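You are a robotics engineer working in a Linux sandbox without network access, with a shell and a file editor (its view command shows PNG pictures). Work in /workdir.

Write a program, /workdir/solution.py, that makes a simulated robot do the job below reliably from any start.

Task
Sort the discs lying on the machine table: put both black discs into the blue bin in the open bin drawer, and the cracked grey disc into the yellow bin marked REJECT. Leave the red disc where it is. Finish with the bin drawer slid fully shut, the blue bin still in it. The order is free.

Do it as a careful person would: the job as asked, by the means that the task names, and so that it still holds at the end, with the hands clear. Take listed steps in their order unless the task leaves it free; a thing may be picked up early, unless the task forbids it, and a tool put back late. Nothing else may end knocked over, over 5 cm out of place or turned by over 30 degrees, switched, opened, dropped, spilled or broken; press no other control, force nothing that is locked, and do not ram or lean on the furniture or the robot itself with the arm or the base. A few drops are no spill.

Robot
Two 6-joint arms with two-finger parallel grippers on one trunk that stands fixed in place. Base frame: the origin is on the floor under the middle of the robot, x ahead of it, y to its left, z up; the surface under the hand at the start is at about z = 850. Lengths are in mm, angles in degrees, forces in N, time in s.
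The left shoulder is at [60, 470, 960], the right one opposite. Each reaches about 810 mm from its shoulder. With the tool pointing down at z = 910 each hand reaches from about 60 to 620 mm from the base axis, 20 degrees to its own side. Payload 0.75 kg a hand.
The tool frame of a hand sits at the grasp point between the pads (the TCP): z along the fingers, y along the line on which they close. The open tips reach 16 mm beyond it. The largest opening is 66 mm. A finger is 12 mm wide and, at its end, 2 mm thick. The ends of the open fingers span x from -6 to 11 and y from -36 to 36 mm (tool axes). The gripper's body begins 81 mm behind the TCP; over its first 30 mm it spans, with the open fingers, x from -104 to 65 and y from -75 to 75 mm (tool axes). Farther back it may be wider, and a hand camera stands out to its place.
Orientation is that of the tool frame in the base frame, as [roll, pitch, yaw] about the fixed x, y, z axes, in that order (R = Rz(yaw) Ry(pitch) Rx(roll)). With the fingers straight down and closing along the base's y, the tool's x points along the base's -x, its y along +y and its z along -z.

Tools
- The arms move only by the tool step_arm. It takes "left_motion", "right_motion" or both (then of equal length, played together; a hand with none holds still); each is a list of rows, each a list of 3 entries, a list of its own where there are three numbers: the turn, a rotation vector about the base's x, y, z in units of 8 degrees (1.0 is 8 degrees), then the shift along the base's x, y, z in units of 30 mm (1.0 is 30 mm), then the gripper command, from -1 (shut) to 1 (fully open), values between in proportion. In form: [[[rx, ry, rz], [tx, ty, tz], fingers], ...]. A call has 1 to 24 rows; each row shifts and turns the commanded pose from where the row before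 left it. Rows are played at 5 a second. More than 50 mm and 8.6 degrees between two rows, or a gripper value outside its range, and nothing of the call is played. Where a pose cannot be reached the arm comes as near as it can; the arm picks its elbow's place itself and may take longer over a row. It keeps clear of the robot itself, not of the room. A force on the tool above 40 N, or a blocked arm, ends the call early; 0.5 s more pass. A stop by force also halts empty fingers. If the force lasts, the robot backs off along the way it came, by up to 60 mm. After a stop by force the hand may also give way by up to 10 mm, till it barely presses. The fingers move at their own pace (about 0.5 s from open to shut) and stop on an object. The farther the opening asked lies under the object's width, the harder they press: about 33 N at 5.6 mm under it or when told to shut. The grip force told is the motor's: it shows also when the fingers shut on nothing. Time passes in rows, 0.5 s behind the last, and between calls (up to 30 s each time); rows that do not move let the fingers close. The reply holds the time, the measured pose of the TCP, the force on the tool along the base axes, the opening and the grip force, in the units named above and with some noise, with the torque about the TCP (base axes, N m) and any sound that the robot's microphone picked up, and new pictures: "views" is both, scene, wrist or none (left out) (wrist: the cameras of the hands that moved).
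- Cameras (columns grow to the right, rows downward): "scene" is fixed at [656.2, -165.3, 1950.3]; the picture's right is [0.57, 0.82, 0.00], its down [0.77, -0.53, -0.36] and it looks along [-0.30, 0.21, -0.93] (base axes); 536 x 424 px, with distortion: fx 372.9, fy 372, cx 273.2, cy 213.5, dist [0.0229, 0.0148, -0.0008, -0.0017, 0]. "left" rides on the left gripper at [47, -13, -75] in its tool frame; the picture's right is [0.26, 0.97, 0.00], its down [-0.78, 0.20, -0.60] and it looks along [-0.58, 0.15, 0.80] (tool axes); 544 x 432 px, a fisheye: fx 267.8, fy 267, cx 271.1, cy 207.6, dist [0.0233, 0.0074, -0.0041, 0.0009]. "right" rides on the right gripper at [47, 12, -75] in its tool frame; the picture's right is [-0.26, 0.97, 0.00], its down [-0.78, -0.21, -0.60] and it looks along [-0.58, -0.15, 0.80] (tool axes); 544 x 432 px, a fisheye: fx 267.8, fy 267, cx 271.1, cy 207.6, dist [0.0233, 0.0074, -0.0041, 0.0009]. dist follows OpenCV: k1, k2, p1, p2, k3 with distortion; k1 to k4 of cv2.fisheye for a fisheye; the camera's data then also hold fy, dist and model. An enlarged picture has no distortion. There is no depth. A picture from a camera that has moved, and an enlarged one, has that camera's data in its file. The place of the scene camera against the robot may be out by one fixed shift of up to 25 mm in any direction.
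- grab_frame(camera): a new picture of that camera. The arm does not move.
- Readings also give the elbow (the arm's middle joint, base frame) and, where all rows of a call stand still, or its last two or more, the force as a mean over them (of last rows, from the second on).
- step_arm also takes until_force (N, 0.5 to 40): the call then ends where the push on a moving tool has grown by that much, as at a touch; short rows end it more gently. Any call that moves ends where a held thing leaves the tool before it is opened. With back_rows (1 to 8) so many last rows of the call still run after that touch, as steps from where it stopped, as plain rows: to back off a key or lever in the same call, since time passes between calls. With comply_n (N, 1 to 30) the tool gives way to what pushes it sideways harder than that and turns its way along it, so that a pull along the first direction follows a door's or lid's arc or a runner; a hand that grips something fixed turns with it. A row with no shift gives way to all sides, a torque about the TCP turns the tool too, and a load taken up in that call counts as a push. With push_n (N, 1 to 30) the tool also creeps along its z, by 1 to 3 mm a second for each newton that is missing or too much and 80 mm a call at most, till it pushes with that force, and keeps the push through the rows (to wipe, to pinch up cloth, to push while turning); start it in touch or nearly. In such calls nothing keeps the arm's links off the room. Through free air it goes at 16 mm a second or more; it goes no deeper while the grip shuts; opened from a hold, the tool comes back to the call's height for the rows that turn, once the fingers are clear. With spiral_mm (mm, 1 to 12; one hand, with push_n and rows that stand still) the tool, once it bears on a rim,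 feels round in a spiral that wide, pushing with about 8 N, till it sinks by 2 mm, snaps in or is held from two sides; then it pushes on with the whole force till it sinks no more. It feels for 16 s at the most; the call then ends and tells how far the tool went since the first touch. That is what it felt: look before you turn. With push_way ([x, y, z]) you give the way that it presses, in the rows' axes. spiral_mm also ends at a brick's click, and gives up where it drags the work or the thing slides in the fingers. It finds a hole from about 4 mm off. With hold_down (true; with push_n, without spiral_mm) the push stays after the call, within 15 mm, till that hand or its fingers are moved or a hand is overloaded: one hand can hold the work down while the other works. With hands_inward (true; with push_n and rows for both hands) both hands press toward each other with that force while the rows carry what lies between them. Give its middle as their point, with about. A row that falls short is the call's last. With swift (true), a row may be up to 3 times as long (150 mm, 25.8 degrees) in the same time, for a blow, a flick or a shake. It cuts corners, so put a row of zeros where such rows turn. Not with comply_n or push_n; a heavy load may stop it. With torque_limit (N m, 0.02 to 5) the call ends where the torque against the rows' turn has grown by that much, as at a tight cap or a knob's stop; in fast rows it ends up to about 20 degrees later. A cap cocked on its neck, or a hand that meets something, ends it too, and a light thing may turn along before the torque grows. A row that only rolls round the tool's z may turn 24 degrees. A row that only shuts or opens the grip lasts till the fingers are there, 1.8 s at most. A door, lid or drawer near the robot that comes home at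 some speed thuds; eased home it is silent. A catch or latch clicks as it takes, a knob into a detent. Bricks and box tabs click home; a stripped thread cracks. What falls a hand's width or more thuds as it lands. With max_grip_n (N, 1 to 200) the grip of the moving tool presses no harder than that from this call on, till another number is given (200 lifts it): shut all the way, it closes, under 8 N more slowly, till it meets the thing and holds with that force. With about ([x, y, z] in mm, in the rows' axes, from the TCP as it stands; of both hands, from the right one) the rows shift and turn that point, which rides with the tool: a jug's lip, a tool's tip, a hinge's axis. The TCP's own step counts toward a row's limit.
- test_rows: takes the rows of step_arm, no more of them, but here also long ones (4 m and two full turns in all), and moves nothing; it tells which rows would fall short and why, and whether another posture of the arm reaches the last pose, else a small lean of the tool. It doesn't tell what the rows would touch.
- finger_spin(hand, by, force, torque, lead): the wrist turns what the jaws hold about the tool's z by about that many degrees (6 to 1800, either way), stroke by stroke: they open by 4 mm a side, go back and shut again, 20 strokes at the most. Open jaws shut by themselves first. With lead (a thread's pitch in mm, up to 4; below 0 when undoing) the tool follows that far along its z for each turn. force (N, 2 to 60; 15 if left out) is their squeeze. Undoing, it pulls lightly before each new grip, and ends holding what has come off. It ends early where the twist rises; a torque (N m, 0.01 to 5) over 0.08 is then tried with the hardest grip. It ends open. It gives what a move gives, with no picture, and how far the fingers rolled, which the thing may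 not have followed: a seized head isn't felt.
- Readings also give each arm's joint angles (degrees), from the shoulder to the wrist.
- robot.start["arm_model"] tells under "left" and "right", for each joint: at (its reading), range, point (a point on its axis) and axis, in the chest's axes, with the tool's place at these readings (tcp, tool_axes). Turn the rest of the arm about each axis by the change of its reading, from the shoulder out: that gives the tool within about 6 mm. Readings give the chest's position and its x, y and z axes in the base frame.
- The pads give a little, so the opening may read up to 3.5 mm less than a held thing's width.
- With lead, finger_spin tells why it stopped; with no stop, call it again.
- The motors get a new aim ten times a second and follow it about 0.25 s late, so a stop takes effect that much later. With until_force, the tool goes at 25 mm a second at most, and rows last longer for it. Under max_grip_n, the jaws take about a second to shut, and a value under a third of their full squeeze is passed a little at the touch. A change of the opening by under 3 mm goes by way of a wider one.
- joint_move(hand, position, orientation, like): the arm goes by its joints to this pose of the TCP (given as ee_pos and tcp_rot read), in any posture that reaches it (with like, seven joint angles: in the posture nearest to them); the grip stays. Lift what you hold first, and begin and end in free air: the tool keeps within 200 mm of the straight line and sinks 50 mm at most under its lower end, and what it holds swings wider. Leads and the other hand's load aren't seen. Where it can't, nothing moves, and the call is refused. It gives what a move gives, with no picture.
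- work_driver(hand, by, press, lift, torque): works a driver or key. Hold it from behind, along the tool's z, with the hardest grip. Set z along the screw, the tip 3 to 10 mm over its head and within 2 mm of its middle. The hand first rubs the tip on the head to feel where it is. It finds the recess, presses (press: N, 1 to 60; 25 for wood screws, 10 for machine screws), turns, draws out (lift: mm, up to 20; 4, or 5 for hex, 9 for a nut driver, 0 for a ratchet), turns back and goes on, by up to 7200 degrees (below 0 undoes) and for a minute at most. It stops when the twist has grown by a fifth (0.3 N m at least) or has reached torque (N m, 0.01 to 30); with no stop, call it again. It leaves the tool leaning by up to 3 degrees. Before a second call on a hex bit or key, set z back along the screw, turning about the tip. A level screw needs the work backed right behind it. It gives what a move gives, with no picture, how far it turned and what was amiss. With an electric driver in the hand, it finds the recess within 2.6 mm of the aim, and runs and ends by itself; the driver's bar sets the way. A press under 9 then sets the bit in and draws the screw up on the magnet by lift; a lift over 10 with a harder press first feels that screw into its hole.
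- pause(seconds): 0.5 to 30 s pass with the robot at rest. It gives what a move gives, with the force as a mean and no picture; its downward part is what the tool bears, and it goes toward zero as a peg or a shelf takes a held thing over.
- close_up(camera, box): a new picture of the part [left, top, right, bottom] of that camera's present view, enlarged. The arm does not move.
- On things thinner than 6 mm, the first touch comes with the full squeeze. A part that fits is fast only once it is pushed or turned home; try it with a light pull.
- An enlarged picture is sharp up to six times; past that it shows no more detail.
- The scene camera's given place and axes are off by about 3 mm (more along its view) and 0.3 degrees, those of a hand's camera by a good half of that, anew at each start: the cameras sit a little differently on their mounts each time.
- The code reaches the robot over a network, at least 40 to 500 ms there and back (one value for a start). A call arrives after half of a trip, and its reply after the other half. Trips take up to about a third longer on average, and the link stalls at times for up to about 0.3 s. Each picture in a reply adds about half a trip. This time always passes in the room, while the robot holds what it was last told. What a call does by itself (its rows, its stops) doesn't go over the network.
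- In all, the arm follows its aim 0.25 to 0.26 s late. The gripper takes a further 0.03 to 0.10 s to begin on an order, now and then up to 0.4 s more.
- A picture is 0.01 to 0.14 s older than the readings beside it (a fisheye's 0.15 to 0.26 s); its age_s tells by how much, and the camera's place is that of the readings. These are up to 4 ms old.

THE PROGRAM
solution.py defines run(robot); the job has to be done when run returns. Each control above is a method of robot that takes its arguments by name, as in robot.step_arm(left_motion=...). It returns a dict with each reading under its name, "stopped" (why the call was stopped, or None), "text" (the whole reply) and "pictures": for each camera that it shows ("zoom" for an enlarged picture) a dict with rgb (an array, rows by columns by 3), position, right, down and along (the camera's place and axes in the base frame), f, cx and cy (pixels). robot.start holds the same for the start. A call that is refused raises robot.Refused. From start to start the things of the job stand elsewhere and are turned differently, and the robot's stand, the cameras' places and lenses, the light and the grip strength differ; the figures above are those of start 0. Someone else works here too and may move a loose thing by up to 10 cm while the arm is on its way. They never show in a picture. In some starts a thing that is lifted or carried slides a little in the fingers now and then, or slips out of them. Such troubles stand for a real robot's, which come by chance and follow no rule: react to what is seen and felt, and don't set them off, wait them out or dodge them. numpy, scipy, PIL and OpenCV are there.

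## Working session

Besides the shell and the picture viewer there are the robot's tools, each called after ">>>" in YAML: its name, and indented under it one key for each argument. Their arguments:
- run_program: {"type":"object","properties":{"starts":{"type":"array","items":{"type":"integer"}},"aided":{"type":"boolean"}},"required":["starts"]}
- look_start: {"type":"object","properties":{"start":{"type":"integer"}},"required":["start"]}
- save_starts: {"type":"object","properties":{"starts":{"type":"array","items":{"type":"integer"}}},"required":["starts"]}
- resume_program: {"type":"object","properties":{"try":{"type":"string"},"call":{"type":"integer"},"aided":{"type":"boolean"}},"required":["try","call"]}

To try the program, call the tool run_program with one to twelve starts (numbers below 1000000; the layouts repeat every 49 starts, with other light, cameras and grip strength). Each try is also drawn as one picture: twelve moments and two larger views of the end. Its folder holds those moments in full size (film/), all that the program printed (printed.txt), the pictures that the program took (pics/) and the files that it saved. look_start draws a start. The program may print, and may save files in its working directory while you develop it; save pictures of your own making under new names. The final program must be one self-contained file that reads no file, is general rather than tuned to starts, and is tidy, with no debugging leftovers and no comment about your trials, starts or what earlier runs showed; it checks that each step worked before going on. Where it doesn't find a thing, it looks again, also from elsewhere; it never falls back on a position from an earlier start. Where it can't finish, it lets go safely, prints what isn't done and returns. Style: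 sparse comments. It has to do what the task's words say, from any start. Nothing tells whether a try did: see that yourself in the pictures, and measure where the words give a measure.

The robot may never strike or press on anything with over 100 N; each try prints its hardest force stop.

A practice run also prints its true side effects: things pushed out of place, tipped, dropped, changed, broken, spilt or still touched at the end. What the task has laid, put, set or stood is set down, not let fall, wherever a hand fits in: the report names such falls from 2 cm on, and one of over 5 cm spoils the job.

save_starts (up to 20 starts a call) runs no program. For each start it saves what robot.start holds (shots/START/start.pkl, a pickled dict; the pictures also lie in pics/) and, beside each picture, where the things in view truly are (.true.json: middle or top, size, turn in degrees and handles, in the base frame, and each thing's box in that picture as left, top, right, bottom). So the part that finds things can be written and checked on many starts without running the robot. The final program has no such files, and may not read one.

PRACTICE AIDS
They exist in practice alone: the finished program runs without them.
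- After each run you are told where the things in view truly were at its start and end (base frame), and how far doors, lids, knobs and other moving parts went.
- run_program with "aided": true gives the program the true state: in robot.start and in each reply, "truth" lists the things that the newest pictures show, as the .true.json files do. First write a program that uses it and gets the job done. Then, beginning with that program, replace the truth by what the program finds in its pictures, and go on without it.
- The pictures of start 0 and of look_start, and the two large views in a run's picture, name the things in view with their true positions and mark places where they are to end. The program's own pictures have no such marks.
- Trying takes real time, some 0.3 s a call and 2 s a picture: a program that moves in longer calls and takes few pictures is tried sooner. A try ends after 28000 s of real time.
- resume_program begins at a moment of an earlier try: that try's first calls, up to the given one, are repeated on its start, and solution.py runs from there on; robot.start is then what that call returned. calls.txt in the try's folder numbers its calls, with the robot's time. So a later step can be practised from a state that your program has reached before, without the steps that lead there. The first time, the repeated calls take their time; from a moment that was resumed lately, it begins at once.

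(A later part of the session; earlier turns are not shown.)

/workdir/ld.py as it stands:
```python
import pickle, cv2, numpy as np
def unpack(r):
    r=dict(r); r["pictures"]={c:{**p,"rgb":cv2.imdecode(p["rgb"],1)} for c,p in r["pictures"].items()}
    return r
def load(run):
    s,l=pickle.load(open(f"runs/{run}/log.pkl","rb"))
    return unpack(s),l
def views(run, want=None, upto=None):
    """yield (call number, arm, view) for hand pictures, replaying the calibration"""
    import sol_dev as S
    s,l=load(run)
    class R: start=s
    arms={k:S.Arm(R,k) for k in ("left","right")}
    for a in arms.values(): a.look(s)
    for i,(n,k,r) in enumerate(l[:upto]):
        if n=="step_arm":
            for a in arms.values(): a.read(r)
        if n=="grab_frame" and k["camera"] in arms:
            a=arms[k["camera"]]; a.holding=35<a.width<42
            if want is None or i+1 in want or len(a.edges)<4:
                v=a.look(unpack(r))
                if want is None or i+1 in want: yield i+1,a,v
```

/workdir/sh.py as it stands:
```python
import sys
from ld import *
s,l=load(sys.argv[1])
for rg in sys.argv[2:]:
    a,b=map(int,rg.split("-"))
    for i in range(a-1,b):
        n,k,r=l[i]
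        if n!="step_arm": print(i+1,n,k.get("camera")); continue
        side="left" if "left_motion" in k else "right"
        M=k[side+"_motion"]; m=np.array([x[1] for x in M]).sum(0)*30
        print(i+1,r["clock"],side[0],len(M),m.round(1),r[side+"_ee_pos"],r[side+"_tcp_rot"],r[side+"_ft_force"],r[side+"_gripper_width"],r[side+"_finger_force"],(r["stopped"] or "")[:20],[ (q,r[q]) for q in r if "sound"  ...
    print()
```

```bash
cd /workdir && python3 sh.py 013_start24 26-44 172-179 | cut -c1-180; grep -E "^\[1[2-4][0-9]\]" runs/013_start32/dev.txt | grep -v moved | cut -c1-200; python3 sh.py 013_start32 131-138 | cut -c1-180; grep -E "^\[1[4-9][0-9]\]" runs/013_start23/dev.txt | cut -c1-200
```

```text
26 close_up scene
27 62.8 r 24 [238.2 414.1 -86.8] [420.8, -273.0, 1015.5] [-178.3, -5.4, 140.3] [-16.3, -7.8, -6.2] 45.0 0.0  []
28 64.6 r 5 [-58.  129.7 -18.1] [363.8, -146.0, 997.3] [-177.1, -4.8, 145.3] [-13.8, -15.4, -7.1] 45.0 0.1  []
29 65.5 r 1 [-0.  0. -1.] [364.1, -145.4, 997.3] [-177.1, -4.8, 145.3] [-9.2, -10.8, -3.2] 45.0 0.0  []
30 66.6 r 2 [0. 0. 0.] [364.2, -145.2, 997.3] [-177.1, -4.7, 145.3] [-8.3, -9.4, -2.7] 45.0 0.0  []
31 grab_frame right
32 73.7 r 2 [ -0.   -7.5 -15.5] [364.2, -149.6, 972.5] [-177.1, -5.6, 144.8] [12.1, 13.5, 4.2] 45.0 0.0  []
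33 74.8 r 2 [ -0.   -3.1 -13.8] [362.5, -152.8, 955.4] [-177.5, -5.2, 144.8] [16.2, 14.5, 2.3] 45.0 0.0  []
34 76.1 r 3 [  1.7   0.1 -14.6] [365.5, -153.0, 944.7] [-178.9, -4.9, 144.4] [13.2, 13.2, 2.1] 45.0 0.1  []
35 77.6 r 4 [ -1.3   0.3 -18. ] [365.5, -153.5, 937.2] [-179.4, -4.8, 144.2] [6.0, 4.7, 6.0] 45.0 0.0  []
36 79.4 r 5 [ -1.3   0.8 -21.5] [363.8, -152.4, 918.7] [-178.5, -4.9, 143.7] [3.2, 3.3, 6.5] 45.0 0.0  []
37 80.7 r 3 [  0.4  -0.3 -12. ] [363.8, -152.4, 907.2] [-178.2, -5.0, 143.8] [3.6, 2.7, 6.0] 45.0 0.0  []
38 82.5 r 5 [-0.8 -0.4 96.3] [361.7, -154.6, 982.5] [-175.5, -5.4, 144.5] [0.3, -1.2, -9.8] 45.0 0.0  []
39 83.4 r 1 [ 1.9  1.8 18.5] [363.6, -152.5, 999.8] [-178.0, -4.9, 144.8] [0.1, -0.9, -8.6] 45.0 0.1  []
40 86.5 r 10 [  3.6 126.  -18.5] [369.7, -27.6, 995.0] [-174.0, 1.9, 81.9] [0.6, 0.0, 1.6] 64.1 0.1  []
41 88.2 r 2 [  0.   0. -40.] [369.7, -25.7, 937.9] [-172.9, 3.7, 81.3] [-9.3, -12.6, -5.3] 64.1 0.0 stopped in row 2 (ri []
42 89.8 r 4 [-6.6 -9.3 63.1] [363.5, -34.2, 995.6] [-172.7, 4.2, 81.5] [-8.5, -12.8, -8.8] 64.1 0.1  []
43 95.3 r 24 [  25.  -551.7   68.1] [392.5, -586.4, 1070.9] [-178.7, -8.5, 103.8] [17.2, -6.2, 7.0] 64.1 0.0  []
44 98.7 r 13 [-203.4  -99.8   36.9] [188.9, -689.3, 1112.4] [174.8, -5.5, 116.3] [8.3, -12.1, 7.2] 64.1 0.0  []

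172 327.6 r 5 [  0.2   0.1 -21.5] [357.8, -251.2, 942.4] [-179.5, -5.3, 146.1] [2.2, 2.6, 6.6] 45.1 0.0  []
173 329.2 r 4 [ -1.1   1.2 -15.6] [357.9, -251.2, 926.8] [-179.3, -5.2, 145.6] [2.1, 0.1, 7.3] 45.1 0.2  []
174 330.5 r 3 [ -1.2   1.2 -11. ] [356.0, -248.8, 913.9] [-178.7, -5.3, 145.6] [3.6, 1.6, 7.3] 45.1 0.1  []
175 331.7 r 2 [ 0.7 -1.2 -7.1] [355.7, -249.8, 907.6] [-179.1, -4.8, 145.6] [2.5, 2.8, 6.3] 45.1 0.0  []
176 333.7 r 6 [ -0.5   1.7 105.4] [355.0, -249.3, 993.8] [-177.5, -7.3, 146.6] [-0.8, 1.5, -8.5] 45.1 0.1  []
177 336.5 r 9 [ 13.9 224.8   0. ] [371.9, -29.8, 1009.5] [177.1, -6.4, -159.7] [0.9, 0.2, 4.4] 63.8 0.0  []
178 342.1 r 24 [  27.5 -549.    60.9] [401.8, -578.1, 1058.8] [175.8, -5.7, 148.1] [16.9, -6.3, 5.5] 63.8 0.0  []
179 345.6 r 14 [-214.7 -107.7   35.5] [186.0, -689.6, 1100.7] [175.2, -3.9, 117.3] [8.0, -12.1, 6.7] 63.8 0.1  []

[120]   route 15 [455.88 234.52 850.1 ] [529.81 346.33 874.  ]
[122]   carry [454.18 233.9  866.7 ] [ 6.62 -3.75 19.81]
[124]   carry [485.57 265.78 878.72] [ 4.69 -1.01 15.1 ]
[126]   carry [508.46 306.17 874.53] [ 4.42 -1.13 14.51]
[128]   carry [529.9  345.85 874.43] [ 4.3  -0.68 14.07]
[129]   stepped True [ -0.13   1.02 -24.69] 41.847922637673264 [ 0.39 -0.1  -0.09] [ 3.21 -1.24  3.67]
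[130]   lower 9 [ 0.6 -2.5  1.9] [ 0.2 -0.2 -0.1] [ 4.6 -1.6  6.5]
[131]   lower 0 [ 0.1  2.6 -1.9] [-0.4 -0.1  0. ] [ 2.6 -1.8  3.7]
[133] STOP stopped in row 6 (left hand): the force on the tool passed its limit at 40 N (the readings are from after the stop); the commanded pose is now the mea
[136]   covered 1200
[144]   survey [545. 204. 886.] {'blue': Bin([700.4 340.4 862. ] -0.6 m0.98), 'yellow': Bin([ 447.7 -223.1  850. ] -120.3 m0.96)} [red([409. 445. 855.] 0.94 s0.89), black([469. 334. 855.] 0.89 s0.27)]
[144]   choices [(17, 'left', 'black', array([469., 334.]), array([ 0.,  0., -1.]), 64.0, True)]
[144] take left black [469. 334.] direct
[148] bin blue Bin([705.4 342.2 858. ] -0.1 m0.98) was Bin([700.4 340.4 862. ] -0.6 m0.98)
[148] set down 18.958892172272595 [21.   -0.   20.95] [ 0.45 -0.09 -0.89] [ 0.02  1.   -0.09]
[149]   lower 100 [-3.3  2.6 -4.8] [-0.6 -0.2  0.2] [ -4.6   2.5 -22. ]
131 215.9 l 2 [ 4.8 -1.1 -5.2] [724.4, 346.0, 895.2] [155.8, 4.6, 89.5] [4.6, -0.5, 4.5] 39.0 33.4  []
132 218.3 l 2 [0. 0. 0.] [724.5, 346.5, 892.5] [156.1, 4.4, 89.6] [1.4, 0.2, 0.7] 45.1 0.1  []
133 220.1 l 6 [-26.3   6.   38.1] [712.5, 348.2, 911.6] [156.0, 4.6, 89.2] [-19.3, 3.9, -3.0] 45.1 0.0 stopped in row 6 (le []
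134 222.0 l 6 [-51.7  10.7 102.6] [670.4, 356.9, 1009.1] [155.5, 4.7, 89.2] [29.8, -5.5, 5.2] 45.1 0.0  []
135 223.1 l 2 [0. 0. 0.] [670.0, 357.0, 1009.1] [155.6, 4.7, 89.2] [29.8, -4.9, 5.2] 45.1 0.1  []
136 grab_frame left
137 229.4 l 24 [-406.7  341.9   78.6] [264.4, 701.8, 1110.1] [177.0, 0.3, -141.2] [10.3, 9.6, 4.9] 45.1 0.0  []
138 230.9 l 4 [-69.1 -14.3  13.1] [195.9, 688.5, 1125.0] [176.8, -3.2, -119.6] [7.9, 9.9, 6.3] 45.1 0.0  []

[145]   survey [498. 206. 886.] {'blue': Bin([655.1 342.6 862. ] -0.1 m0.85), 'yellow': Bin([ 463.5 -186.3  850. ] -71.8 m0.98)} [red([439. 403. 855.] 0.95 s1.30), grey([467.  44. 855.] 0.66 s0.80)]
[145]   choices [(67, 'left', 'grey', array([467.,  44.]), array([ 0.12, -0.03, -0.99]), 64.0, False), (22, 'right', 'grey', array([467.,  44.]), array([ 0.46,  0.18, -0.87]), 64.0, True)]
[145] take right grey [467.  44.] direct
[150] bin yellow Bin([ 461.  -193.8  851.5] -71.3 m0.99) was Bin([ 463.5 -186.3  850. ] -71.8 m0.98)
[150] set down 4.625759519222278 [-3. -4.  4.] [ 0.  0. -1.] [-0.95 -0.32  0.  ]
[151]   lower 75 [-1.6  2.5  4.3] [ 0.4  0.7 -0.1] [ 0.5 -1.3  7.7]
[152]   lower 52 [ 1.2 -0.1  7.7] [-0.1  0.9  0.1] [ 1.3 -0.9 15.4]
[153]   lower 34 [-0.  -1.5 -0.8] [ 0.1  0.1 -0.1] [ 0.8  0.5 14.6]
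[154]   lower 20 [ 0.9 -0.4 -3.4] [-0.1 -0.5 -0.3] [ 1.7  1.2 11.2]
[155]   lower 9 [-0.9 -0.  -9.6] [-0.3 -1.3 -0.3] [1.1 1.1 1.6]
[156]   lower 0 [ 0.1  1.6 -2.3] [-0.5 -0.1 -0. ] [ 1.7 -0.2 -0.7]
[156]   step over [437.17 -83.94 874.  ] [[437.1690422679372, -83.93860651020589, 940.5], [456.27034181129955, -192.26745934154877, 940.5]] [ 456.27 -192.27  891.5 ]
[161]   moved blue 0.0
[161]   moved yellow 0.832
[162] Looking again: the yellow bin has been moved
[172]   survey [498. 206. 886.] {'blue': Bin([657.9 343.2 862. ] -0.6 m0.86), 'yellow': Bin([ 394.5 -249.8  850. ] -73.1 m0.98)} [red([439. 403. 855.] 0.95 s1.30), grey([467.  44. 855.] 0.66 s0.80)]
[172]   choices [(77, 'left', 'grey', array([467.,  44.]), array([ 0.12, -0.03, -0.99]), 64.0, False), (32, 'right', 'grey', array([467.,  44.]), array([ 0.31,  0.39, -0.87]), 64.0, True)]
[172] take right grey [467.  44.] direct
[176] bin yellow Bin([ 389.5 -255.8  850. ] -72.6 m0.99) was Bin([ 394.5 -249.8  850. ] -73.1 m0.98)
[176] set down 4.621690018222684 [-3. -4.  4.] [ 0.  0. -1.] [-0.95 -0.3   0.  ]
[177]   lower 75 [-2.5  2.1 -0.9] [ 0.  -0.2 -0.3] [1.5 0.2 0.1]
[178]   lower 52 [-0.1 -0.1 -2.6] [-0.4 -0.4 -0.2] [ 1.4  0.3 -2.5]
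[179]   lower 34 [ 0.1 -0.7 -0. ] [-0.   0.1 -0.4] [ 1.2  1.  -2.5]
[180]   lower 20 [-0.5 -0.4  0.4] [ 0.2  0.  -0. ] [ 0.6  1.1 -2.1]
[181]   lower 9 [ 0.6  0.4 -0.2] [-0.1 -0.   0.2] [ 1.3  1.  -2.3]
[182]   lower 0 [0.1 0.7 0.2] [-0.1  0.2  0.2] [ 1.5  0.4 -2.1]
[182]   step over [ 365.72 -145.81  874.  ] [[365.71622494175585, -145.81047584790548, 939.0], [384.8175244851182, -254.13932867924837, 939.0]] [ 384.82 -254.14  890.  ]
[187]   moved blue 0.0
[187]   moved yellow 0.0
[189]   spot [grey([466.  35. 862.] 0.68 s1.06)]
[193]   spot [grey([468.  34. 862.] 0.77 s0.94)]
```

```bash
cd /workdir && ls && cat build.sh && wc -l src/*.py && cat src/a_vision.py
```

```text
build.sh
bv.pkl
crops.pkl
e1.py
e2.py
e3.py
e4.py
e5.py
e6.py
ed.py
exp1.py
kin.py
ld.py
lib.py
lst.py
manh.py
mont.py
ov.py
pics
probe_base.py
runs
sh.py
shots
sol_dev.py
solution.py
src
src_v9
start0
t1.py
t10.py
t11.py
t12.py
t13.py
t14.py
t15.py
t16.py
t2.py
t3.py
t4.py
t5.py
t6.py
t7.py
t9.py
v
cd /workdir
cat src/a_vision.py src/b_arm.py src/c_job.py > sol_dev.py
if [ "$1" = final ]; then grep -v '# DEV$' sol_dev.py > solution.py; else cat sol_dev.py src/dev.py > solution.py; fi
python3 -c "import ast;ast.parse(open('solution.py').read())"
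  420 src/a_vision.py
  272 src/b_arm.py
  596 src/c_job.py
   34 src/dev.py
 1322 total
"""Sort the discs on the machine table into their bins, then shut the bin drawer.

The scene camera gives the layout. The hand cameras give the true lean of each hand, from the
straight edges of the room, and guide every grasp and every set-down. Lengths are in mm.
"""
import itertools
from dataclasses import dataclass, replace

import cv2
import numpy as np
from scipy.optimize import least_squares
from scipy.spatial.transform import Rotation

TABLE = 850.0
DRAWER_FLOOR = 862.0
HANDLE_Z = 886.0
HANDLE_TO_FRONT = 35.0
DISC_RADIUS, DISC_RECESS, DISC_HEIGHT = 20.0, 15.0, 5.0
BIN_FLOOR = 3.0
BIN_FOR = {"black": "blue", "grey": "yellow"}
BIN_HSV = {"blue": ((108, 135, 45), (132, 255, 255)), "yellow": ((12, 100, 45), (36, 255, 255))}
BIN_FOOT = {"blue": DRAWER_FLOOR, "yellow": TABLE}
# Bin axes: x runs from the low front lip to the back wall.
BIN_CORNERS = np.array([[x, s * y, z] for s in (1, -1) for x, y, z in (
    (66.5, 52.5, 78), (-51, 52.5, 78), (66.5, 52.5, 70), (-66.5, 46, 46), (-66.5, 46, 22),
    (-42, 49, 0), (57, 49, 0))], float)
BIN_RIM = BIN_CORNERS[[0, 1, 3, 10, 8, 7]]

TIP = 16.0
UPPER_ARM, FOREARM, WRIST_TO_TCP = 306.0, 300.0, 200.0
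EASY_REACH, REACH, FULL_REACH = 586.0, 596.0, 602.0
FULL_OPEN, RELEASE_OPEN = 66.0, 45.0
UP = np.array([0.0, 0.0, 1.0])
DOWN = np.diag([-1.0, 1.0, -1.0])


class Setback(Exception):
    """A step did not work; look again and retry."""


class Slip(Setback):
    """The held disc has left the fingers."""


def unit(v):
    return v / np.linalg.norm(v, axis=-1, keepdims=True)


def turn(vector):
    return Rotation.from_rotvec(vector).as_matrix()


def turn_vector(matrix):
    return Rotation.from_matrix(matrix).as_rotvec()


def spin(angle):
    c, s = np.cos(angle), np.sin(angle)
    return np.array([[c, -s, 0], [s, c, 0], [0, 0, 1]])


def wrap(angle):
    return (angle + np.pi) % (2 * np.pi) - np.pi


def apart(a, b):
    return np.hypot(a[0] - b[0], a[1] - b[1])


# ---------------------------------------------------------------- cameras

class View:
    """One picture with its camera model."""

    def __init__(self, picture):
        self.rgb = np.ascontiguousarray(picture["rgb"])
        self.size = np.array(self.rgb.shape[1::-1])
        self.position = np.array(picture["position"], float)
        axes = np.array([picture["right"], picture["down"], picture["along"]], float).T
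        self.axes = Rotation.from_matrix(axes).as_matrix()
        self.focal = np.array([picture["f"], picture.get("fy", picture["f"])])
        self.centre = np.array([picture["cx"], picture["cy"]])
        self.fisheye = picture.get("model") == "fisheye"
        self.dist = np.array(picture.get("dist", np.zeros(5)), float)
        self.hidden = np.zeros(self.rgb.shape[:2], bool)

    def _stretch(self, angle):
        return 1 + sum(k * angle ** (2 * i + 2) for i, k in enumerate(self.dist[:4]))

    def _distort(self, q):
        k1, k2, p1, p2, k3 = self.dist
        x, y = q[..., 0], q[..., 1]
        r = np.minimum(x * x + y * y, 2.0)
        g = 1 + r * (k1 + r * (k2 + r * k3))
        return np.stack([x * g + 2 * p1 * x * y + p2 * (r + 2 * x * x),
                         y * g + p1 * (r + 2 * y * y) + 2 * p2 * x * y], -1)

    def pixels(self, points):
        c = (np.asarray(points, float) - self.position) @ self.axes
        if not self.fisheye:
            return self._distort(c[..., :2] / c[..., 2:]) * self.focal + self.centre
        r = np.linalg.norm(c[..., :2], axis=-1, keepdims=True) + 1e-9
        angle = np.minimum(np.arctan2(r, c[..., 2:]), 1.7)
        return c[..., :2] / r * angle * self._stretch(angle) * self.focal + self.centre

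    def rays(self, pixels):
        seen = (np.asarray(pixels, float) - self.centre) / self.focal
        if self.fisheye:
            angle = r = np.linalg.norm(seen, axis=-1, keepdims=True) + 1e-9
            for _ in range(6):
                angle = r / self._stretch(angle)
            return np.concatenate([seen / r * np.sin(angle), np.cos(angle)], -1) @ self.axes.T
        q = seen
        for _ in range(6):
            q = q + seen - self._distort(q)
        return unit(np.concatenate([q, np.ones_like(q[..., :1])], -1)) @ self.axes.T

    def at_height(self, pixels, z):
        rays = self.rays(pixels)
        return self.position + rays * (z - self.position[2]) / np.minimum(rays[..., 2:], -1e-3)

    def along_sight(self, point, z):
        sight = point - self.position
        return self.position + sight * (z - self.position[2]) / sight[2]

    def sample(self, points):
        """Colours at a 2-D array of points, and which of them the picture shows."""
        uv = self.pixels(points).astype(np.float32)
        colour = cv2.remap(self.rgb.astype(np.float32), uv, None, cv2.INTER_CUBIC,
                           borderMode=cv2.BORDER_REPLICATE)
        shown = cv2.remap((~self.hidden).astype(np.uint8), uv, None, cv2.INTER_NEAREST)
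        return np.clip(colour, 0, 255), shown > 0

    def cover(self, points):
        """Mask of the outline of a convex body."""
        shares = np.linspace(0, 1, 7)[:, None, None, None]
        between = shares * points[:, None] + (1 - shares) * points[None]
        uv = np.round(self.pixels(between.reshape(-1, 3))).astype(np.int32)
        return cv2.fillConvexPoly(np.zeros(self.hidden.shape, np.uint8), cv2.convexHull(uv), 1) > 0


def grow(mask, pixels):
    return cv2.dilate(mask.astype(np.uint8), np.ones((2 * pixels + 1,) * 2, np.uint8)) > 0


def top_view(views, low, high, z, step):
    """The plane at height z from above, rows along x; earlier views take precedence."""
    x, y = np.meshgrid(np.arange(low[0], high[0], step), np.arange(low[1], high[1], step), indexing="ij")
    points = np.stack([x, y, np.full(x.shape, float(z))], -1)
    image, known = np.zeros(points.shape, np.float32), np.zeros(x.shape, bool)
    for view in reversed(views):
        colour, shown = view.sample(points)
        image[shown] = colour[shown]
        known |= shown
    return image, known, points


def straight_edges(view):
    """Straight edges in a hand picture: normals of their planes of sight, and their lengths."""
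    focal, middle = 300.0, np.array([450.0, 310.0])

    def sights(uv):
        return np.concatenate([uv - middle, np.full(uv.shape[:-1] + (1,), focal)], -1) @ view.axes.T

    grid = np.stack(np.meshgrid(np.arange(900.0), np.arange(700.0)), -1)
    colour, shown = view.sample(view.position + sights(grid))
    shown = ~grow(~shown, 5)
    grey = (255 * (colour.mean(-1) / 255) ** 0.7).astype(np.uint8)
    found = cv2.createLineSegmentDetector().detect(grey)[0]
    if found is None:
        return np.zeros((0, 3)), np.zeros(0)
    ends = found.reshape(-1, 2, 2).astype(float)
    shares = np.linspace(0, 1, 9)[:, None]
    along = np.round(ends[:, :1] * shares + ends[:, 1:] * (1 - shares)).astype(int)
    ends = unit(sights(ends[shown[along[..., 1].clip(0, 699), along[..., 0].clip(0, 899)].mean(1) > 0.7]))
    normals = np.cross(ends[:, 0], ends[:, 1])
    lengths = np.linalg.norm(normals, axis=1)
    return unit(normals[lengths > 0.04]), lengths[lengths > 0.04]


# ---------------------------------------------------------------- discs

@dataclass
class Disc:
    kind: str
    top: np.ndarray
    score: float
    shade: float = 0.0

    @property
    def foot(self):
        return self.top - DISC_HEIGHT * UP


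def judge_disc(image, known, row, column, step):
    """A disc's kind (None if unclear) and its shade: its brightness against the ground around it."""
    rows, columns = np.ogrid[:image.shape[0], :image.shape[1]]
    r = np.hypot(rows - row, columns - column) * step
    inside, rim, around = (image[known & (r >= a) & (r < b)] for a, b in ((0, 13), (16, 18.5), (24, 30)))
    if len(inside) < 0.5 * (r < 13).sum() or min(len(rim), len(around)) < 10:
        return None, 0.0
    colour = np.median(inside, 0)
    shade = colour.max() / max(1, np.percentile(around.max(-1), 70))
    if colour[0] > 1.7 * colour[1:].max() and colour[0] > 70:
        return "red", shade
    if np.ptp(colour) > 0.3 * colour.max() + 6:
        return None, shade
    if shade < 0.44:
        return "black", shade
    return ("grey" if np.percentile(rim.mean(-1), 25) > 0.65 * colour.mean() and shade < 1.5 else None), shade


def find_discs(views, low, high, z, step=1.0):
    """Discs with their tops near height z, found as rings of edges, best first; the kind is None if unclear."""
    image, known, points = top_view(views, low, high, z, step)
    smooth = cv2.GaussianBlur(np.log(image + 25), (0, 0), 0.8 / step)
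    gx, gy = np.gradient(smooth, step, axis=(0, 1))
    energy = (gx ** 2 + gy ** 2).mean(-1) + 0.012 ** 2
    usable = ~grow(~known, 2)
    cos2, sin2 = (usable * m.mean(-1) / energy for m in (gx ** 2 - gy ** 2, 2 * gx * gy))
    reach = int(26 / step)
    dx, dy = np.mgrid[-reach:reach + 1, -reach:reach + 1] * step
    angle = np.arctan2(dy, dx)

    def ring(radius):
        band = np.exp(-0.5 * ((np.hypot(dx, dy) - radius) / 0.8) ** 2)
        band /= band.sum()
        return cv2.filter2D(cos2, -1, band * np.cos(2 * angle)) + cv2.filter2D(sin2, -1, band * np.sin(2 * angle))

    score = np.zeros(known.shape)
    for scale in (0.94, 1.0, 1.06):
        outer, inner = ring(scale * DISC_RADIUS), ring(scale * DISC_RECESS)
        score = np.maximum(score, np.maximum(0.85 * outer + 0.15 * inner, 0.5 * (outer + inner)))
    peaks = np.argwhere((score > 0.42) & (score >= cv2.dilate(score, np.ones((reach, reach)))))
    discs = []
    for row, column in peaks:
        kind, shade = judge_disc(image, known, row, column, step)
        discs.append(Disc(kind, points[row, column], score[row, column], shade))
    return sorted(discs, key=lambda d: -d.score)


def refine_disc(view, disc):
    """Fit the rims of a disc in a near picture; their size gives its height."""
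    step, span = 0.25, 32
    image, known, _ = top_view([view], disc.top - span, disc.top + span, disc.top[2], step)
    shade = cv2.GaussianBlur(np.log(image.max(-1) + 25), (0, 0), 0.4 / step)
    gradient = np.stack(np.gradient(shade, step), -1) * ~grow(~known, 4)[..., None]
    sight = view.position - disc.top
    angles = np.radians(np.arange(0, 360, 5))
    out = np.stack([np.cos(angles), np.sin(angles)], -1)
    wall = np.maximum(0, out @ sight[:2] - DISC_RADIUS) * DISC_HEIGHT / (sight[2] + DISC_HEIGHT)
    # Each rim: directions, radius, and whether it brightens outwards (1), darkens (-1) or may do either (0).
    rims = [(out, DISC_RADIUS + wall, 1)]
    if disc.kind == "grey":
        near = wall > 0.6
        rims = [(out[near], DISC_RADIUS + wall[near], 1), (out[near], DISC_RADIUS, -1),
                (out[~near], DISC_RADIUS, 0), (out, DISC_RECESS, 1)]

    def contrast(trials, ways, radii, sense):
        at = (trials[:, None, :2] + ways * np.reshape(radii, (-1, 1)) * (1 + trials[:, None, 2:] / DISC_RADIUS) + span) / step
        slope = (cv2.remap(gradient, at[..., ::-1].astype(np.float32), None, cv2.INTER_LINEAR) * ways).sum(-1)
        return np.tanh((slope * sense if sense else np.abs(slope)) / (0.12 if disc.kind == "grey" else 0.5))

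    best = np.zeros(3)
    for spacing, reach in ((0.4, 11), (0.1, 4)):
        trials = best + spacing * np.array(list(itertools.product(*[range(-reach, reach + 1)] * 2, range(-7, 8))))
        scores = np.concatenate([contrast(trials, *rim) for rim in rims if len(rim[0])], 1).mean(1)
        scores *= 1 - (trials[:, 2] / DISC_RADIUS * sight[2] / 45) ** 2
        best = trials[scores.argmax()]
    top = view.position + (best * [1, 1, 0] - sight) / (1 + best[2] / DISC_RADIUS)
    return replace(disc, top=top, score=scores.max())


# ---------------------------------------------------------------- bins and drawer

@dataclass
class Bin:
    foot: np.ndarray
    yaw: float
    match: float = 0.0

    def place(self, points):
        return self.foot + np.asarray(points, float) @ spin(self.yaw).T

    def holds(self, point):
        x, y, _ = (point - self.foot) @ spin(self.yaw)
        return abs(x) < 62 and abs(y) < 45


def bin_mask(rgb, colour):
    return cv2.inRange(cv2.cvtColor(cv2.GaussianBlur(rgb, (0, 0), 0.7), cv2.COLOR_RGB2HSV), *BIN_HSV[colour]) > 0


def bin_blob(view, colour, low, high):
    """Mask of the biggest patch of the bin's colour that lies over the given area."""
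    mask = cv2.morphologyEx((bin_mask(view.rgb, colour) & ~view.hidden).astype(np.uint8),
                            cv2.MORPH_OPEN, np.ones((3, 3), np.uint8))
    count, labels, stats, middles = cv2.connectedComponentsWithStats(mask)
    best, best_area = None, 3000.0
    for label in range(1, count):
        point = view.at_height(middles[label], BIN_FOOT[colour] + 45)
        area = stats[label, cv2.CC_STAT_AREA] * (np.linalg.norm(point - view.position) / view.focal[0]) ** 2
        if area > best_area and (point[:2] > low).all() and (point[:2] < high).all():
            best, best_area = labels == label, area
    return best


def fit_bin(view, colour, low, high):
    """Pose of a bin from its outline, or None. Whatever the robot hides counts neither way."""
    blob = bin_blob(view, colour, low, high)
    if blob is None:
        return None
    contour = max(cv2.findContours(blob.astype(np.uint8), cv2.RETR_EXTERNAL, cv2.CHAIN_APPROX_NONE)[0], key=len)
    blob = cv2.fillPoly(blob.astype(np.uint8), [contour], 1) > 0
    unknown = (view.hidden | ((view.rgb.max(-1) < 75) & ~blob))
    unknown[[0, -1]] = unknown[:, [0, -1]] = True
    contour = contour[:, 0]
    edge = contour[~grow(view.hidden, 3)[contour[:, 1], contour[:, 0]]
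                   & (contour > 1).all(1) & (contour < view.size - 2).all(1)]
    if len(edge) < 30:
        return None
    z = BIN_FOOT[colour]
    middle = view.at_height(np.argwhere(blob).mean(0)[::-1], z + 50)
    depth = np.linalg.norm(middle - view.position)
    ahead = (middle - view.position) / depth
    across = unit(np.cross(ahead, view.axes[:, 0]))
    frame = np.stack([across, np.cross(ahead, across), ahead], 1)

    def flat(sights):
        c = sights @ frame
        return depth * c[:, :2] / np.maximum(c[:, 2:], 1e-3)

    outline = flat(view.rays(edge[::max(1, len(edge) // 150)]))

    def pose(p, match=0.0):
        return Bin(np.array([p[0], p[1], z]), wrap(p[2]), match)

    def misfit(p, scale):
        corners = flat(pose(p).place(BIN_CORNERS) - view.position)
        hull = corners[cv2.convexHull(corners.astype(np.float32), returnPoints=False)[:, 0]]
        normals = unit(np.roll(hull, -1, 0) - hull) @ [[0, -1], [1, 0]]
        outside = (outline @ normals.T - (hull * normals).sum(1)).max(1)
        return np.sign(outside) * scale * np.sqrt(np.log1p((outside / scale) ** 2))

    fits = []
    for yaw in np.radians(np.arange(0, 360, 45)):
        p = np.array([middle[0], middle[1], yaw])
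        for scale in (6.0, 1.2):
            fit = least_squares(misfit, p, args=(scale,), method="lm", x_scale=[1, 1, 0.02], ftol=1e-3, max_nfev=80)
            p = fit.x
        model = view.cover(pose(p).place(BIN_CORNERS))
        overlap = (model & blob & ~unknown).sum() / max(1, ((model | blob) & ~unknown).sum())
        fits.append((overlap + 0.3 * np.exp(-fit.fun ** 2).mean(), pose(p, overlap)))
    return max(fits, key=lambda f: f[0])[1]


def tint(rgb, colour):
    red, green, blue = np.moveaxis(rgb.astype(np.float32), -1, 0)
    return blue - np.maximum(red, green) if colour == "blue" else np.minimum(red, green) - blue


def trace_bin(view, colour, guess):
    """Refine a bin's pose in a near picture by the sharp step in colour at its rim, which reflections lack."""
    inside = view.cover(guess.place(BIN_RIM)) & ~view.hidden & bin_mask(view.rgb, colour)
    if inside.sum() < 1000:
        return Bin(guess.foot, guess.yaw)
    strength = tint(view.rgb, colour)
    strength = np.clip(strength / np.median(strength[inside]), 0, 1.3)
    rim = np.concatenate([np.linspace(a, b, int(np.linalg.norm(b - a) / 3) + 1, endpoint=False)
                          for a, b in zip(BIN_RIM, np.roll(BIN_RIM, -1, 0))])
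    uv = view.pixels(guess.place(rim))
    normals = unit(np.roll(uv, -1, 0) - uv) @ [[0, -1], [1, 0]]
    normals *= np.sign(((uv - uv.mean(0)) * normals).sum())

    def steps(feet, yaw, width):
        smooth = cv2.GaussianBlur(strength, (0, 0), 0.6 * width)
        at = view.pixels(feet[:, None] + rim @ spin(yaw).T).astype(np.float32)
        inner, outer = (cv2.remap(smooth, (at + d * normals).astype(np.float32), None, cv2.INTER_LINEAR)
                        for d in (-width, width))
        shown = cv2.remap((~view.hidden).astype(np.uint8), at, None, cv2.INTER_NEAREST) > 0
        return np.maximum(inner - outer, 0) * shown, shown

    foot, yaw = guess.foot, guess.yaw
    for spacing, reach, width in ((2.5, 9, 3.0), (0.75, 4, 1.5)):
        feet = foot + spacing * np.array(list(itertools.product(*[range(-reach, reach + 1)] * 2, range(-4, 5))))
        yaws = yaw + spacing * np.radians(0.7) * np.arange(-3, 4)
        scores = np.array([np.tanh(steps(feet, angle, width)[0] / 0.25).mean(1) for angle in yaws])
        scores *= 1 - (((feet - [*guess.foot[:2], BIN_FOOT[colour]]) / [90, 90, 60]) ** 2).sum(1)
        best_yaw, best_foot = np.unravel_index(scores.argmax(), scores.shape)
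        foot, yaw = feet[best_foot], yaws[best_yaw]
    step, shown = (a[0] for a in steps(foot[None], yaw, 3.0))
    found = normals[step > 0.25]
    pinned = np.linalg.eigvalsh(found.T @ found)[0] > 6
    return Bin(foot, yaw, len(found) / shown.sum() if pinned else 0.0)


def floor_covered(view, colour, bin_):
    """Area of the bin's floor, in square mm, on which something of another colour is seen."""
    x, y = np.mgrid[-42:54, -38:39]
    rgb, shown = view.sample(bin_.place(np.stack([x, y, np.full(x.shape, BIN_FLOOR + DISC_HEIGHT)], -1)))
    strength = tint(rgb, colour)[shown]
    return (strength < 0.35 * np.percentile(strength, 85)).sum() if shown.any() else 0


def find_handle(views, low, high):
    """Middle of the drawer's handle, a dark U lying open towards the drawer, or None."""
    image, known, points = top_view(views, low, high, HANDLE_Z, 1.0)
    shade = np.log(cv2.GaussianBlur(image.max(-1), (0, 0), 1) + 25)
    shade[~known] = np.median(shade[known]) if known.any() else 0

    def darker(distance, axis):
        sides = np.minimum(np.roll(shade, distance, axis), np.roll(shade, -distance, axis))
        return np.clip(sides - shade, 0, 0.35) / 0.35

    bar = cv2.blur(darker(9, 0), (100, 3))
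    legs = np.roll(cv2.blur(darker(9, 1), (3, 14)), -19, 0)
    score = 0.6 * bar + 0.2 * (np.roll(legs, 60, 1) + np.roll(legs, -60, 1))
    score = cv2.GaussianBlur(score, (0, 0), 1.5)
    row, column = np.unravel_index(score.argmax(), score.shape)
    return points[row, column] if score[row, column] > 0.45 else None
```

```bash
cd /workdir && cat src/b_arm.py
```

```text
# ---------------------------------------------------------------- hand shape and obstacles

# Cuts through one finger: height above its end, span along the tool's x, inner and outer face.
FINGER = np.array([[0, -5, 5, 0, 2], [50, -25, 15, 3, 25], [62, -31, 22, 4, 27], [75, -35, 22, 5, 28],
                   [92, -29, 15, 5, 28]], float)
HELD_DISC = np.array([spin(a) @ [DISC_RADIUS, 0, z] for a in np.radians(range(0, 360, 30)) for z in (0, -DISC_HEIGHT)])
RELIEF_SPAN = 260


def finger_cut(height, width, side):
    x0, x1, y0, y1 = (np.interp(height, FINGER[:, 0], FINGER[:, k]) for k in range(1, 5))
    return np.array([[x, side * (width / 2 + y), -height] for x in (x0, (x0 + x1) / 2, x1) for y in (y0, y1)])


def hand_points(width):
    """Points on the hand, in tool axes from midway between the finger ends."""
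    def block(x0, x1, y, near, far):
        return np.array(list(itertools.product(
            np.linspace(x0, x1, int((x1 - x0) / 10) + 1), np.linspace(-y, y, int(y / 5) + 1), (-near, -far))))

    fingers = [finger_cut(h, width, side) for h in range(0, 92, 7) for side in (1, -1)]
    return np.concatenate(fingers + [block(-41, 23, 76, 92, 122), block(38, 60, 22, 86, 108),
                                     block(-110, -55, 30, 101, 145)])


LOADED_HAND = np.concatenate([hand_points(RELEASE_OPEN), HELD_DISC])


@dataclass
class Box:
    origin: np.ndarray
    yaw: float
    low: tuple
    high: tuple

    def distance(self, points):
        q = (points - self.origin) @ spin(self.yaw)
        gap = np.maximum(np.subtract(self.low, q), q - self.high)
        return np.linalg.norm(np.maximum(gap, 0), axis=-1) + np.minimum(gap.max(-1), 0)


def bin_walls(bin_):
    spans = [((58, -52.5, 0), (66.5, 52.5, 78)), ((-66.5, -46, 0), (-61, 46, 46)),
             ((-61, -46, 0), (-52, 46, 22)), ((-52, -46, 0), (-42, 46, 11))]
    for y0, y1 in ((42.5, 52.5), (-52.5, -42.5)):
        spans += [((-53, y0, 0), (66.5, y1, 78)), ((-64, y0, 0), (-53, y1, 62))]
    return [Box(bin_.foot, bin_.yaw, *span) for span in spans]


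def drawer_parts(handle):
    spans = [((-5, -65, 31), (5, 65, 41)), ((0, -65, 31), (35, -55, 41)), ((0, 55, 31), (35, 65, 41)),
             ((35, -213, 0), (40, 213, 67)), ((232, -213, 0), (238, 215, 137)),
             ((35, -213, 0), (235, -197, 67)), ((35, 197, 0), (235, 213, 67)),
             ((70, -185, 0), (94, 185, 34)), ((45, -115, 0), (94, 100, 40)),
             ((108, -74, 0), (232, -52, 26)), ((108, 52, 0), (232, 74, 26))]
    return [Box(np.array([handle[0], handle[1], TABLE]), 0.0, *span) for span in spans]


def clearance(points, boxes):
    """Least distance to the boxes for each set of points (last axes: point, coordinate)."""
    least = np.full(points.shape[:-2], 200.0)
    middle = points.reshape(-1, 3).mean(0)
    spread = np.linalg.norm(points - middle, axis=-1).max()
    for box in boxes:
        if box.distance(middle) < spread + 60:
            least = np.minimum(least, box.distance(points).min(-1))
    return least


def relief(boxes, bin_, margin):
    """Heights of the boxes, widened by margin, above a bin's foot: a 1 mm grid in the bin's axes."""
    heights = np.full((2 * RELIEF_SPAN + 1,) * 2, BIN_FLOOR, np.float32)
    for box in sorted(boxes, key=lambda b: b.origin[2] + b.high[2]):
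        (x0, y0, _), (x1, y1, top) = box.low, box.high
        corners = box.origin + np.array([[x0, y0, top], [x0, y1, top], [x1, y1, top], [x1, y0, top]]) @ spin(box.yaw).T
        corners = (corners - bin_.foot) @ spin(bin_.yaw)
        cv2.fillConvexPoly(heights, np.round(corners[:, 1::-1] + RELIEF_SPAN).astype(np.int32), corners[0, 2] + margin / 2)
    return cv2.dilate(heights, cv2.getStructuringElement(cv2.MORPH_ELLIPSE, (2 * margin + 1,) * 2))


def leaning(yaw, lean=0.0, towards=0.0):
    """A hand turned by yaw whose fingers point lean away from straight down, in a compass direction."""
    return turn(lean * np.array([np.sin(towards), -np.cos(towards), 0])) @ spin(yaw) @ DOWN


# ---------------------------------------------------------------- arms

class Arm:
    """One arm, addressed by the point between its finger ends and its true orientation."""

    def __init__(self, robot, side):
        self.robot, self.side = robot, side
        self.outward = 1 if side == "left" else -1
        shoulder = robot.start["arm_model"][side]["point"][1]
        self.shoulder = np.add(robot.start["chest position"], shoulder)
        self.offsets = np.zeros(5)
        self.edges = []
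        self.grip = 1.0
        self.holding = False
        self.read(robot.start)
        self.aim, self.aim_turn = self.tcp, self.read_turn

    def read(self, reply):
        self.tcp = np.array(reply[self.side + "_ee_pos"], float)
        self.read_turn = Rotation.from_euler("xyz", reply[self.side + "_tcp_rot"], degrees=True).as_matrix()
        self.width = reply[self.side + "_gripper_width"]

    @property
    def rotation(self):
        return self.skew(self.tcp, self.read_turn) @ self.read_turn

    @property
    def tip(self):
        return self.tcp + TIP * self.rotation[:, 2]

    @property
    def lag(self):
        return self.aim - self.tcp

    def bearing(self, point):
        return np.arctan2(point[1] - self.shoulder[1], point[0] - self.shoulder[0])

    def wrist(self, tip, rotation):
        return tip - (TIP + WRIST_TO_TCP) * rotation[:, 2] - self.shoulder

    def stretch(self, tip, rotation):
        return np.linalg.norm(self.wrist(tip, rotation), axis=-1)

    def within_reach(self, tip, rotation, reach=REACH):
        """The tip, drawn in level towards the shoulder as far as the arm's length requires."""
        wrist = self.wrist(tip, rotation)
        radius = np.hypot(*wrist[:2])
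        excess = max(0, radius - np.sqrt(max(reach ** 2 - wrist[2] ** 2, 1)))
        return tip - excess / radius * wrist * [1, 1, 0]

    def twist(self, tip, rotation):
        """The turn about the fingers, counted from the arm's plane, and the lean that is left."""
        local = spin(-self.bearing(tip)) @ rotation @ DOWN
        angle = np.arctan2(local[1, 0] - local[0, 1], local[0, 0] + local[1, 1])
        return angle, turn_vector(local @ spin(-angle))

    def joint_axes(self, tcp, rotation):
        wrist = self.wrist(tcp + TIP * rotation[:, 2], rotation)
        length = np.linalg.norm(wrist)
        bend = np.arccos(min(1, (FOREARM ** 2 + length ** 2 - UPPER_ARM ** 2) / (2 * FOREARM * length)))
        level = unit(np.cross(UP, wrist))
        forearm = turn(bend * level) @ wrist / length
        return np.array([UP, level, forearm, unit(np.cross(forearm, rotation[:, 2])), rotation[:, 2]])

    def skew(self, tcp, rotation):
        """How the joints' offsets turn the hand away from its reading in this posture."""
        return turn(self.offsets @ self.joint_axes(tcp, rotation))

    def calibrate(self, search=False):
        """Fit the joints' offsets so that the edges seen so far run along the room's axes."""
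        normals = np.concatenate([n for n, _, _ in self.edges])
        lengths = np.concatenate([length for _, length, _ in self.edges])
        axes = np.concatenate([np.broadcast_to(a, (len(n), 5, 3)) for n, _, a in self.edges])
        noise = np.radians(0.35 + 0.06 / lengths)
        prior = np.radians([1.0, 1.0, 4.0, 4.0, 4.0])
        if search:
            slopes = np.cross(axes, normals[:, None])
            trials = np.radians([(0, 0) + t for t in itertools.product(range(-10, 11), repeat=3)])
            self.offsets = max(trials, key=lambda t: lengths @ np.exp(
                -0.5 * (np.abs(normals + t @ slopes).min(1) / (noise + 0.005)) ** 2))
        for _ in range(8):
            turned = Rotation.from_rotvec(self.offsets @ axes).apply(normals)
            nearest = np.eye(3)[np.abs(turned).argmin(1)]
            error = (turned * nearest).sum(1)
            slope = np.einsum("njk,nk->nj", axes, np.cross(turned, nearest))
            weighted = slope.T / noise ** 2 / (1 + (error / (1.2 * noise)) ** 2) ** 2
            self.offsets = self.offsets - np.linalg.solve(
                weighted @ slope + np.diag(prior ** -2), weighted @ error + self.offsets / prior ** 2)

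    def look(self, reply=None):
        """A picture from the hand, with the hand masked out and the camera's place corrected."""
        if reply is None:
            self.play([self.row()] * 2)
            reply = self.robot.grab_frame(camera=self.side)
        if self.side + "_ee_pos" in reply:
            self.read(reply)
        view = View(reply["pictures"][self.side])
        tip = self.tcp + TIP * self.read_turn[:, 2]
        parts = [np.concatenate([finger_cut(h, self.width, side) for h in pair])
                 for side in (1, -1) for pair in zip(FINGER[:-1, 0], FINGER[1:, 0])]
        if self.holding:
            parts.append(HELD_DISC * [1.15, 1.15, 2.2] + [0, 0, 3])
        for part in parts:
            view.hidden |= view.cover(tip + part @ self.read_turn.T)
        pixels = np.stack(np.meshgrid(*map(np.arange, view.size)), -1)
        view.hidden |= view.rays(pixels) @ self.read_turn[:, 2] < 0.09
        view.hidden |= np.linalg.norm(pixels - view.centre, axis=-1) > 285
        view.hidden = grow(view.hidden, 5)
        self.edges.append(straight_edges(view) + (self.joint_axes(self.tcp, self.read_turn),))
        self.calibrate(search=len(self.edges) <= 3)
        skew = self.skew(self.tcp, self.read_turn)
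        view.axes = skew @ view.axes
        view.position = self.tcp + skew @ (view.position - self.tcp)
        return view

    def row(self, rotate=(0, 0, 0), shift=(0, 0, 0)):
        return [(np.degrees(rotate) / 8).tolist(), (np.array(shift) / 30).tolist(), float(self.grip)]

    def play(self, rows):
        """Play rows and follow the commanded pose; False if the arm was stopped on the way."""
        for first in range(0, len(rows), 24):
            batch = rows[first:first + 24]
            reply = self.robot.step_arm(**{self.side + "_motion": batch})
            self.read(reply)
            for rotate, shift, _ in batch:
                self.aim = self.aim + 30 * np.array(shift)
                self.aim_turn = turn(np.radians(rotate) * 8) @ self.aim_turn
            stopped = reply["stopped"] or any("out of reach" in name for name in reply)
            if stopped or np.linalg.norm(self.lag) > 60:
                self.aim, self.aim_turn = self.tcp, self.read_turn
            if self.holding and self.width < 30:
                self.set_fingers(RELEASE_OPEN)
                raise Slip("the disc slipped out of the fingers")
            if stopped:
                return False
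        return True

    def path(self, start, start_turn, end, end_turn, step):
        """Poses on a way round the shoulder that never winds the wrist through its end stop."""
        def polar(point, rotation):
            angle, lean = self.twist(point, rotation)
            return np.array([self.bearing(point), apart(point, self.shoulder), point[2], angle, *lean])

        a, b = polar(start, start_turn), polar(end, end_turn)
        d = b - a
        length = np.linalg.norm([d[0] * max(a[1], b[1]), d[1], d[2]])
        turning = max(abs(d[0] + d[3]), abs(d[0])) + np.linalg.norm(d[4:])
        count = int(np.ceil(max(length / step, np.degrees(turning) / 7, 1)))
        return [(spin(q[0]) @ [q[1], 0, q[2]] + self.shoulder * [1, 1, 0],
                 spin(q[0]) @ turn(q[4:]) @ spin(q[3]) @ DOWN)
                for q in (a + d * k / count for k in range(1, count + 1))]

    def command(self, tip, rotation, trim=False):
        """The pose to ask for; with trim, it allows for the amount by which the arm now trails its command."""
        aim = tip - TIP * rotation[:, 2]
        aim_turn = self.skew(aim, rotation).T @ rotation
        if trim:
            return aim + self.lag, self.aim_turn @ self.read_turn.T @ aim_turn
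        return aim, aim_turn

    def follow(self, commands, step):
        """Pass through commanded poses in one go, by rows of at most step."""
        poses = [(self.aim, self.aim_turn)]
        for command in commands:
            for aim, aim_turn in self.path(*poses[-1], *command, step):
                ahead = TIP * aim_turn[:, 2]
                poses.append((self.within_reach(aim + ahead, aim_turn, FULL_REACH) - ahead, aim_turn))
        return self.play([self.row(turn_vector(b[1] @ a[1].T), b[0] - a[0]) for a, b in zip(poses, poses[1:])])

    def move(self, tip, rotation, step=30.0, trim=False):
        return self.follow([self.command(tip, rotation, trim)], step)

    def go(self, tip, rotation, **options):
        """A move through free air."""
        if not self.move(tip, rotation, **options):
            raise Setback("the %s arm was stopped on its way" % self.side)

    def nudge(self, shift, rows=1):
        return self.play([self.row(shift=np.array(shift) / rows)] * rows)

    def set_fingers(self, width):
        self.holding = False
        self.grip = 2 * width / FULL_OPEN - 1
        if not self.play([self.row()] * 2):
            self.play([self.row()] * 2)
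```

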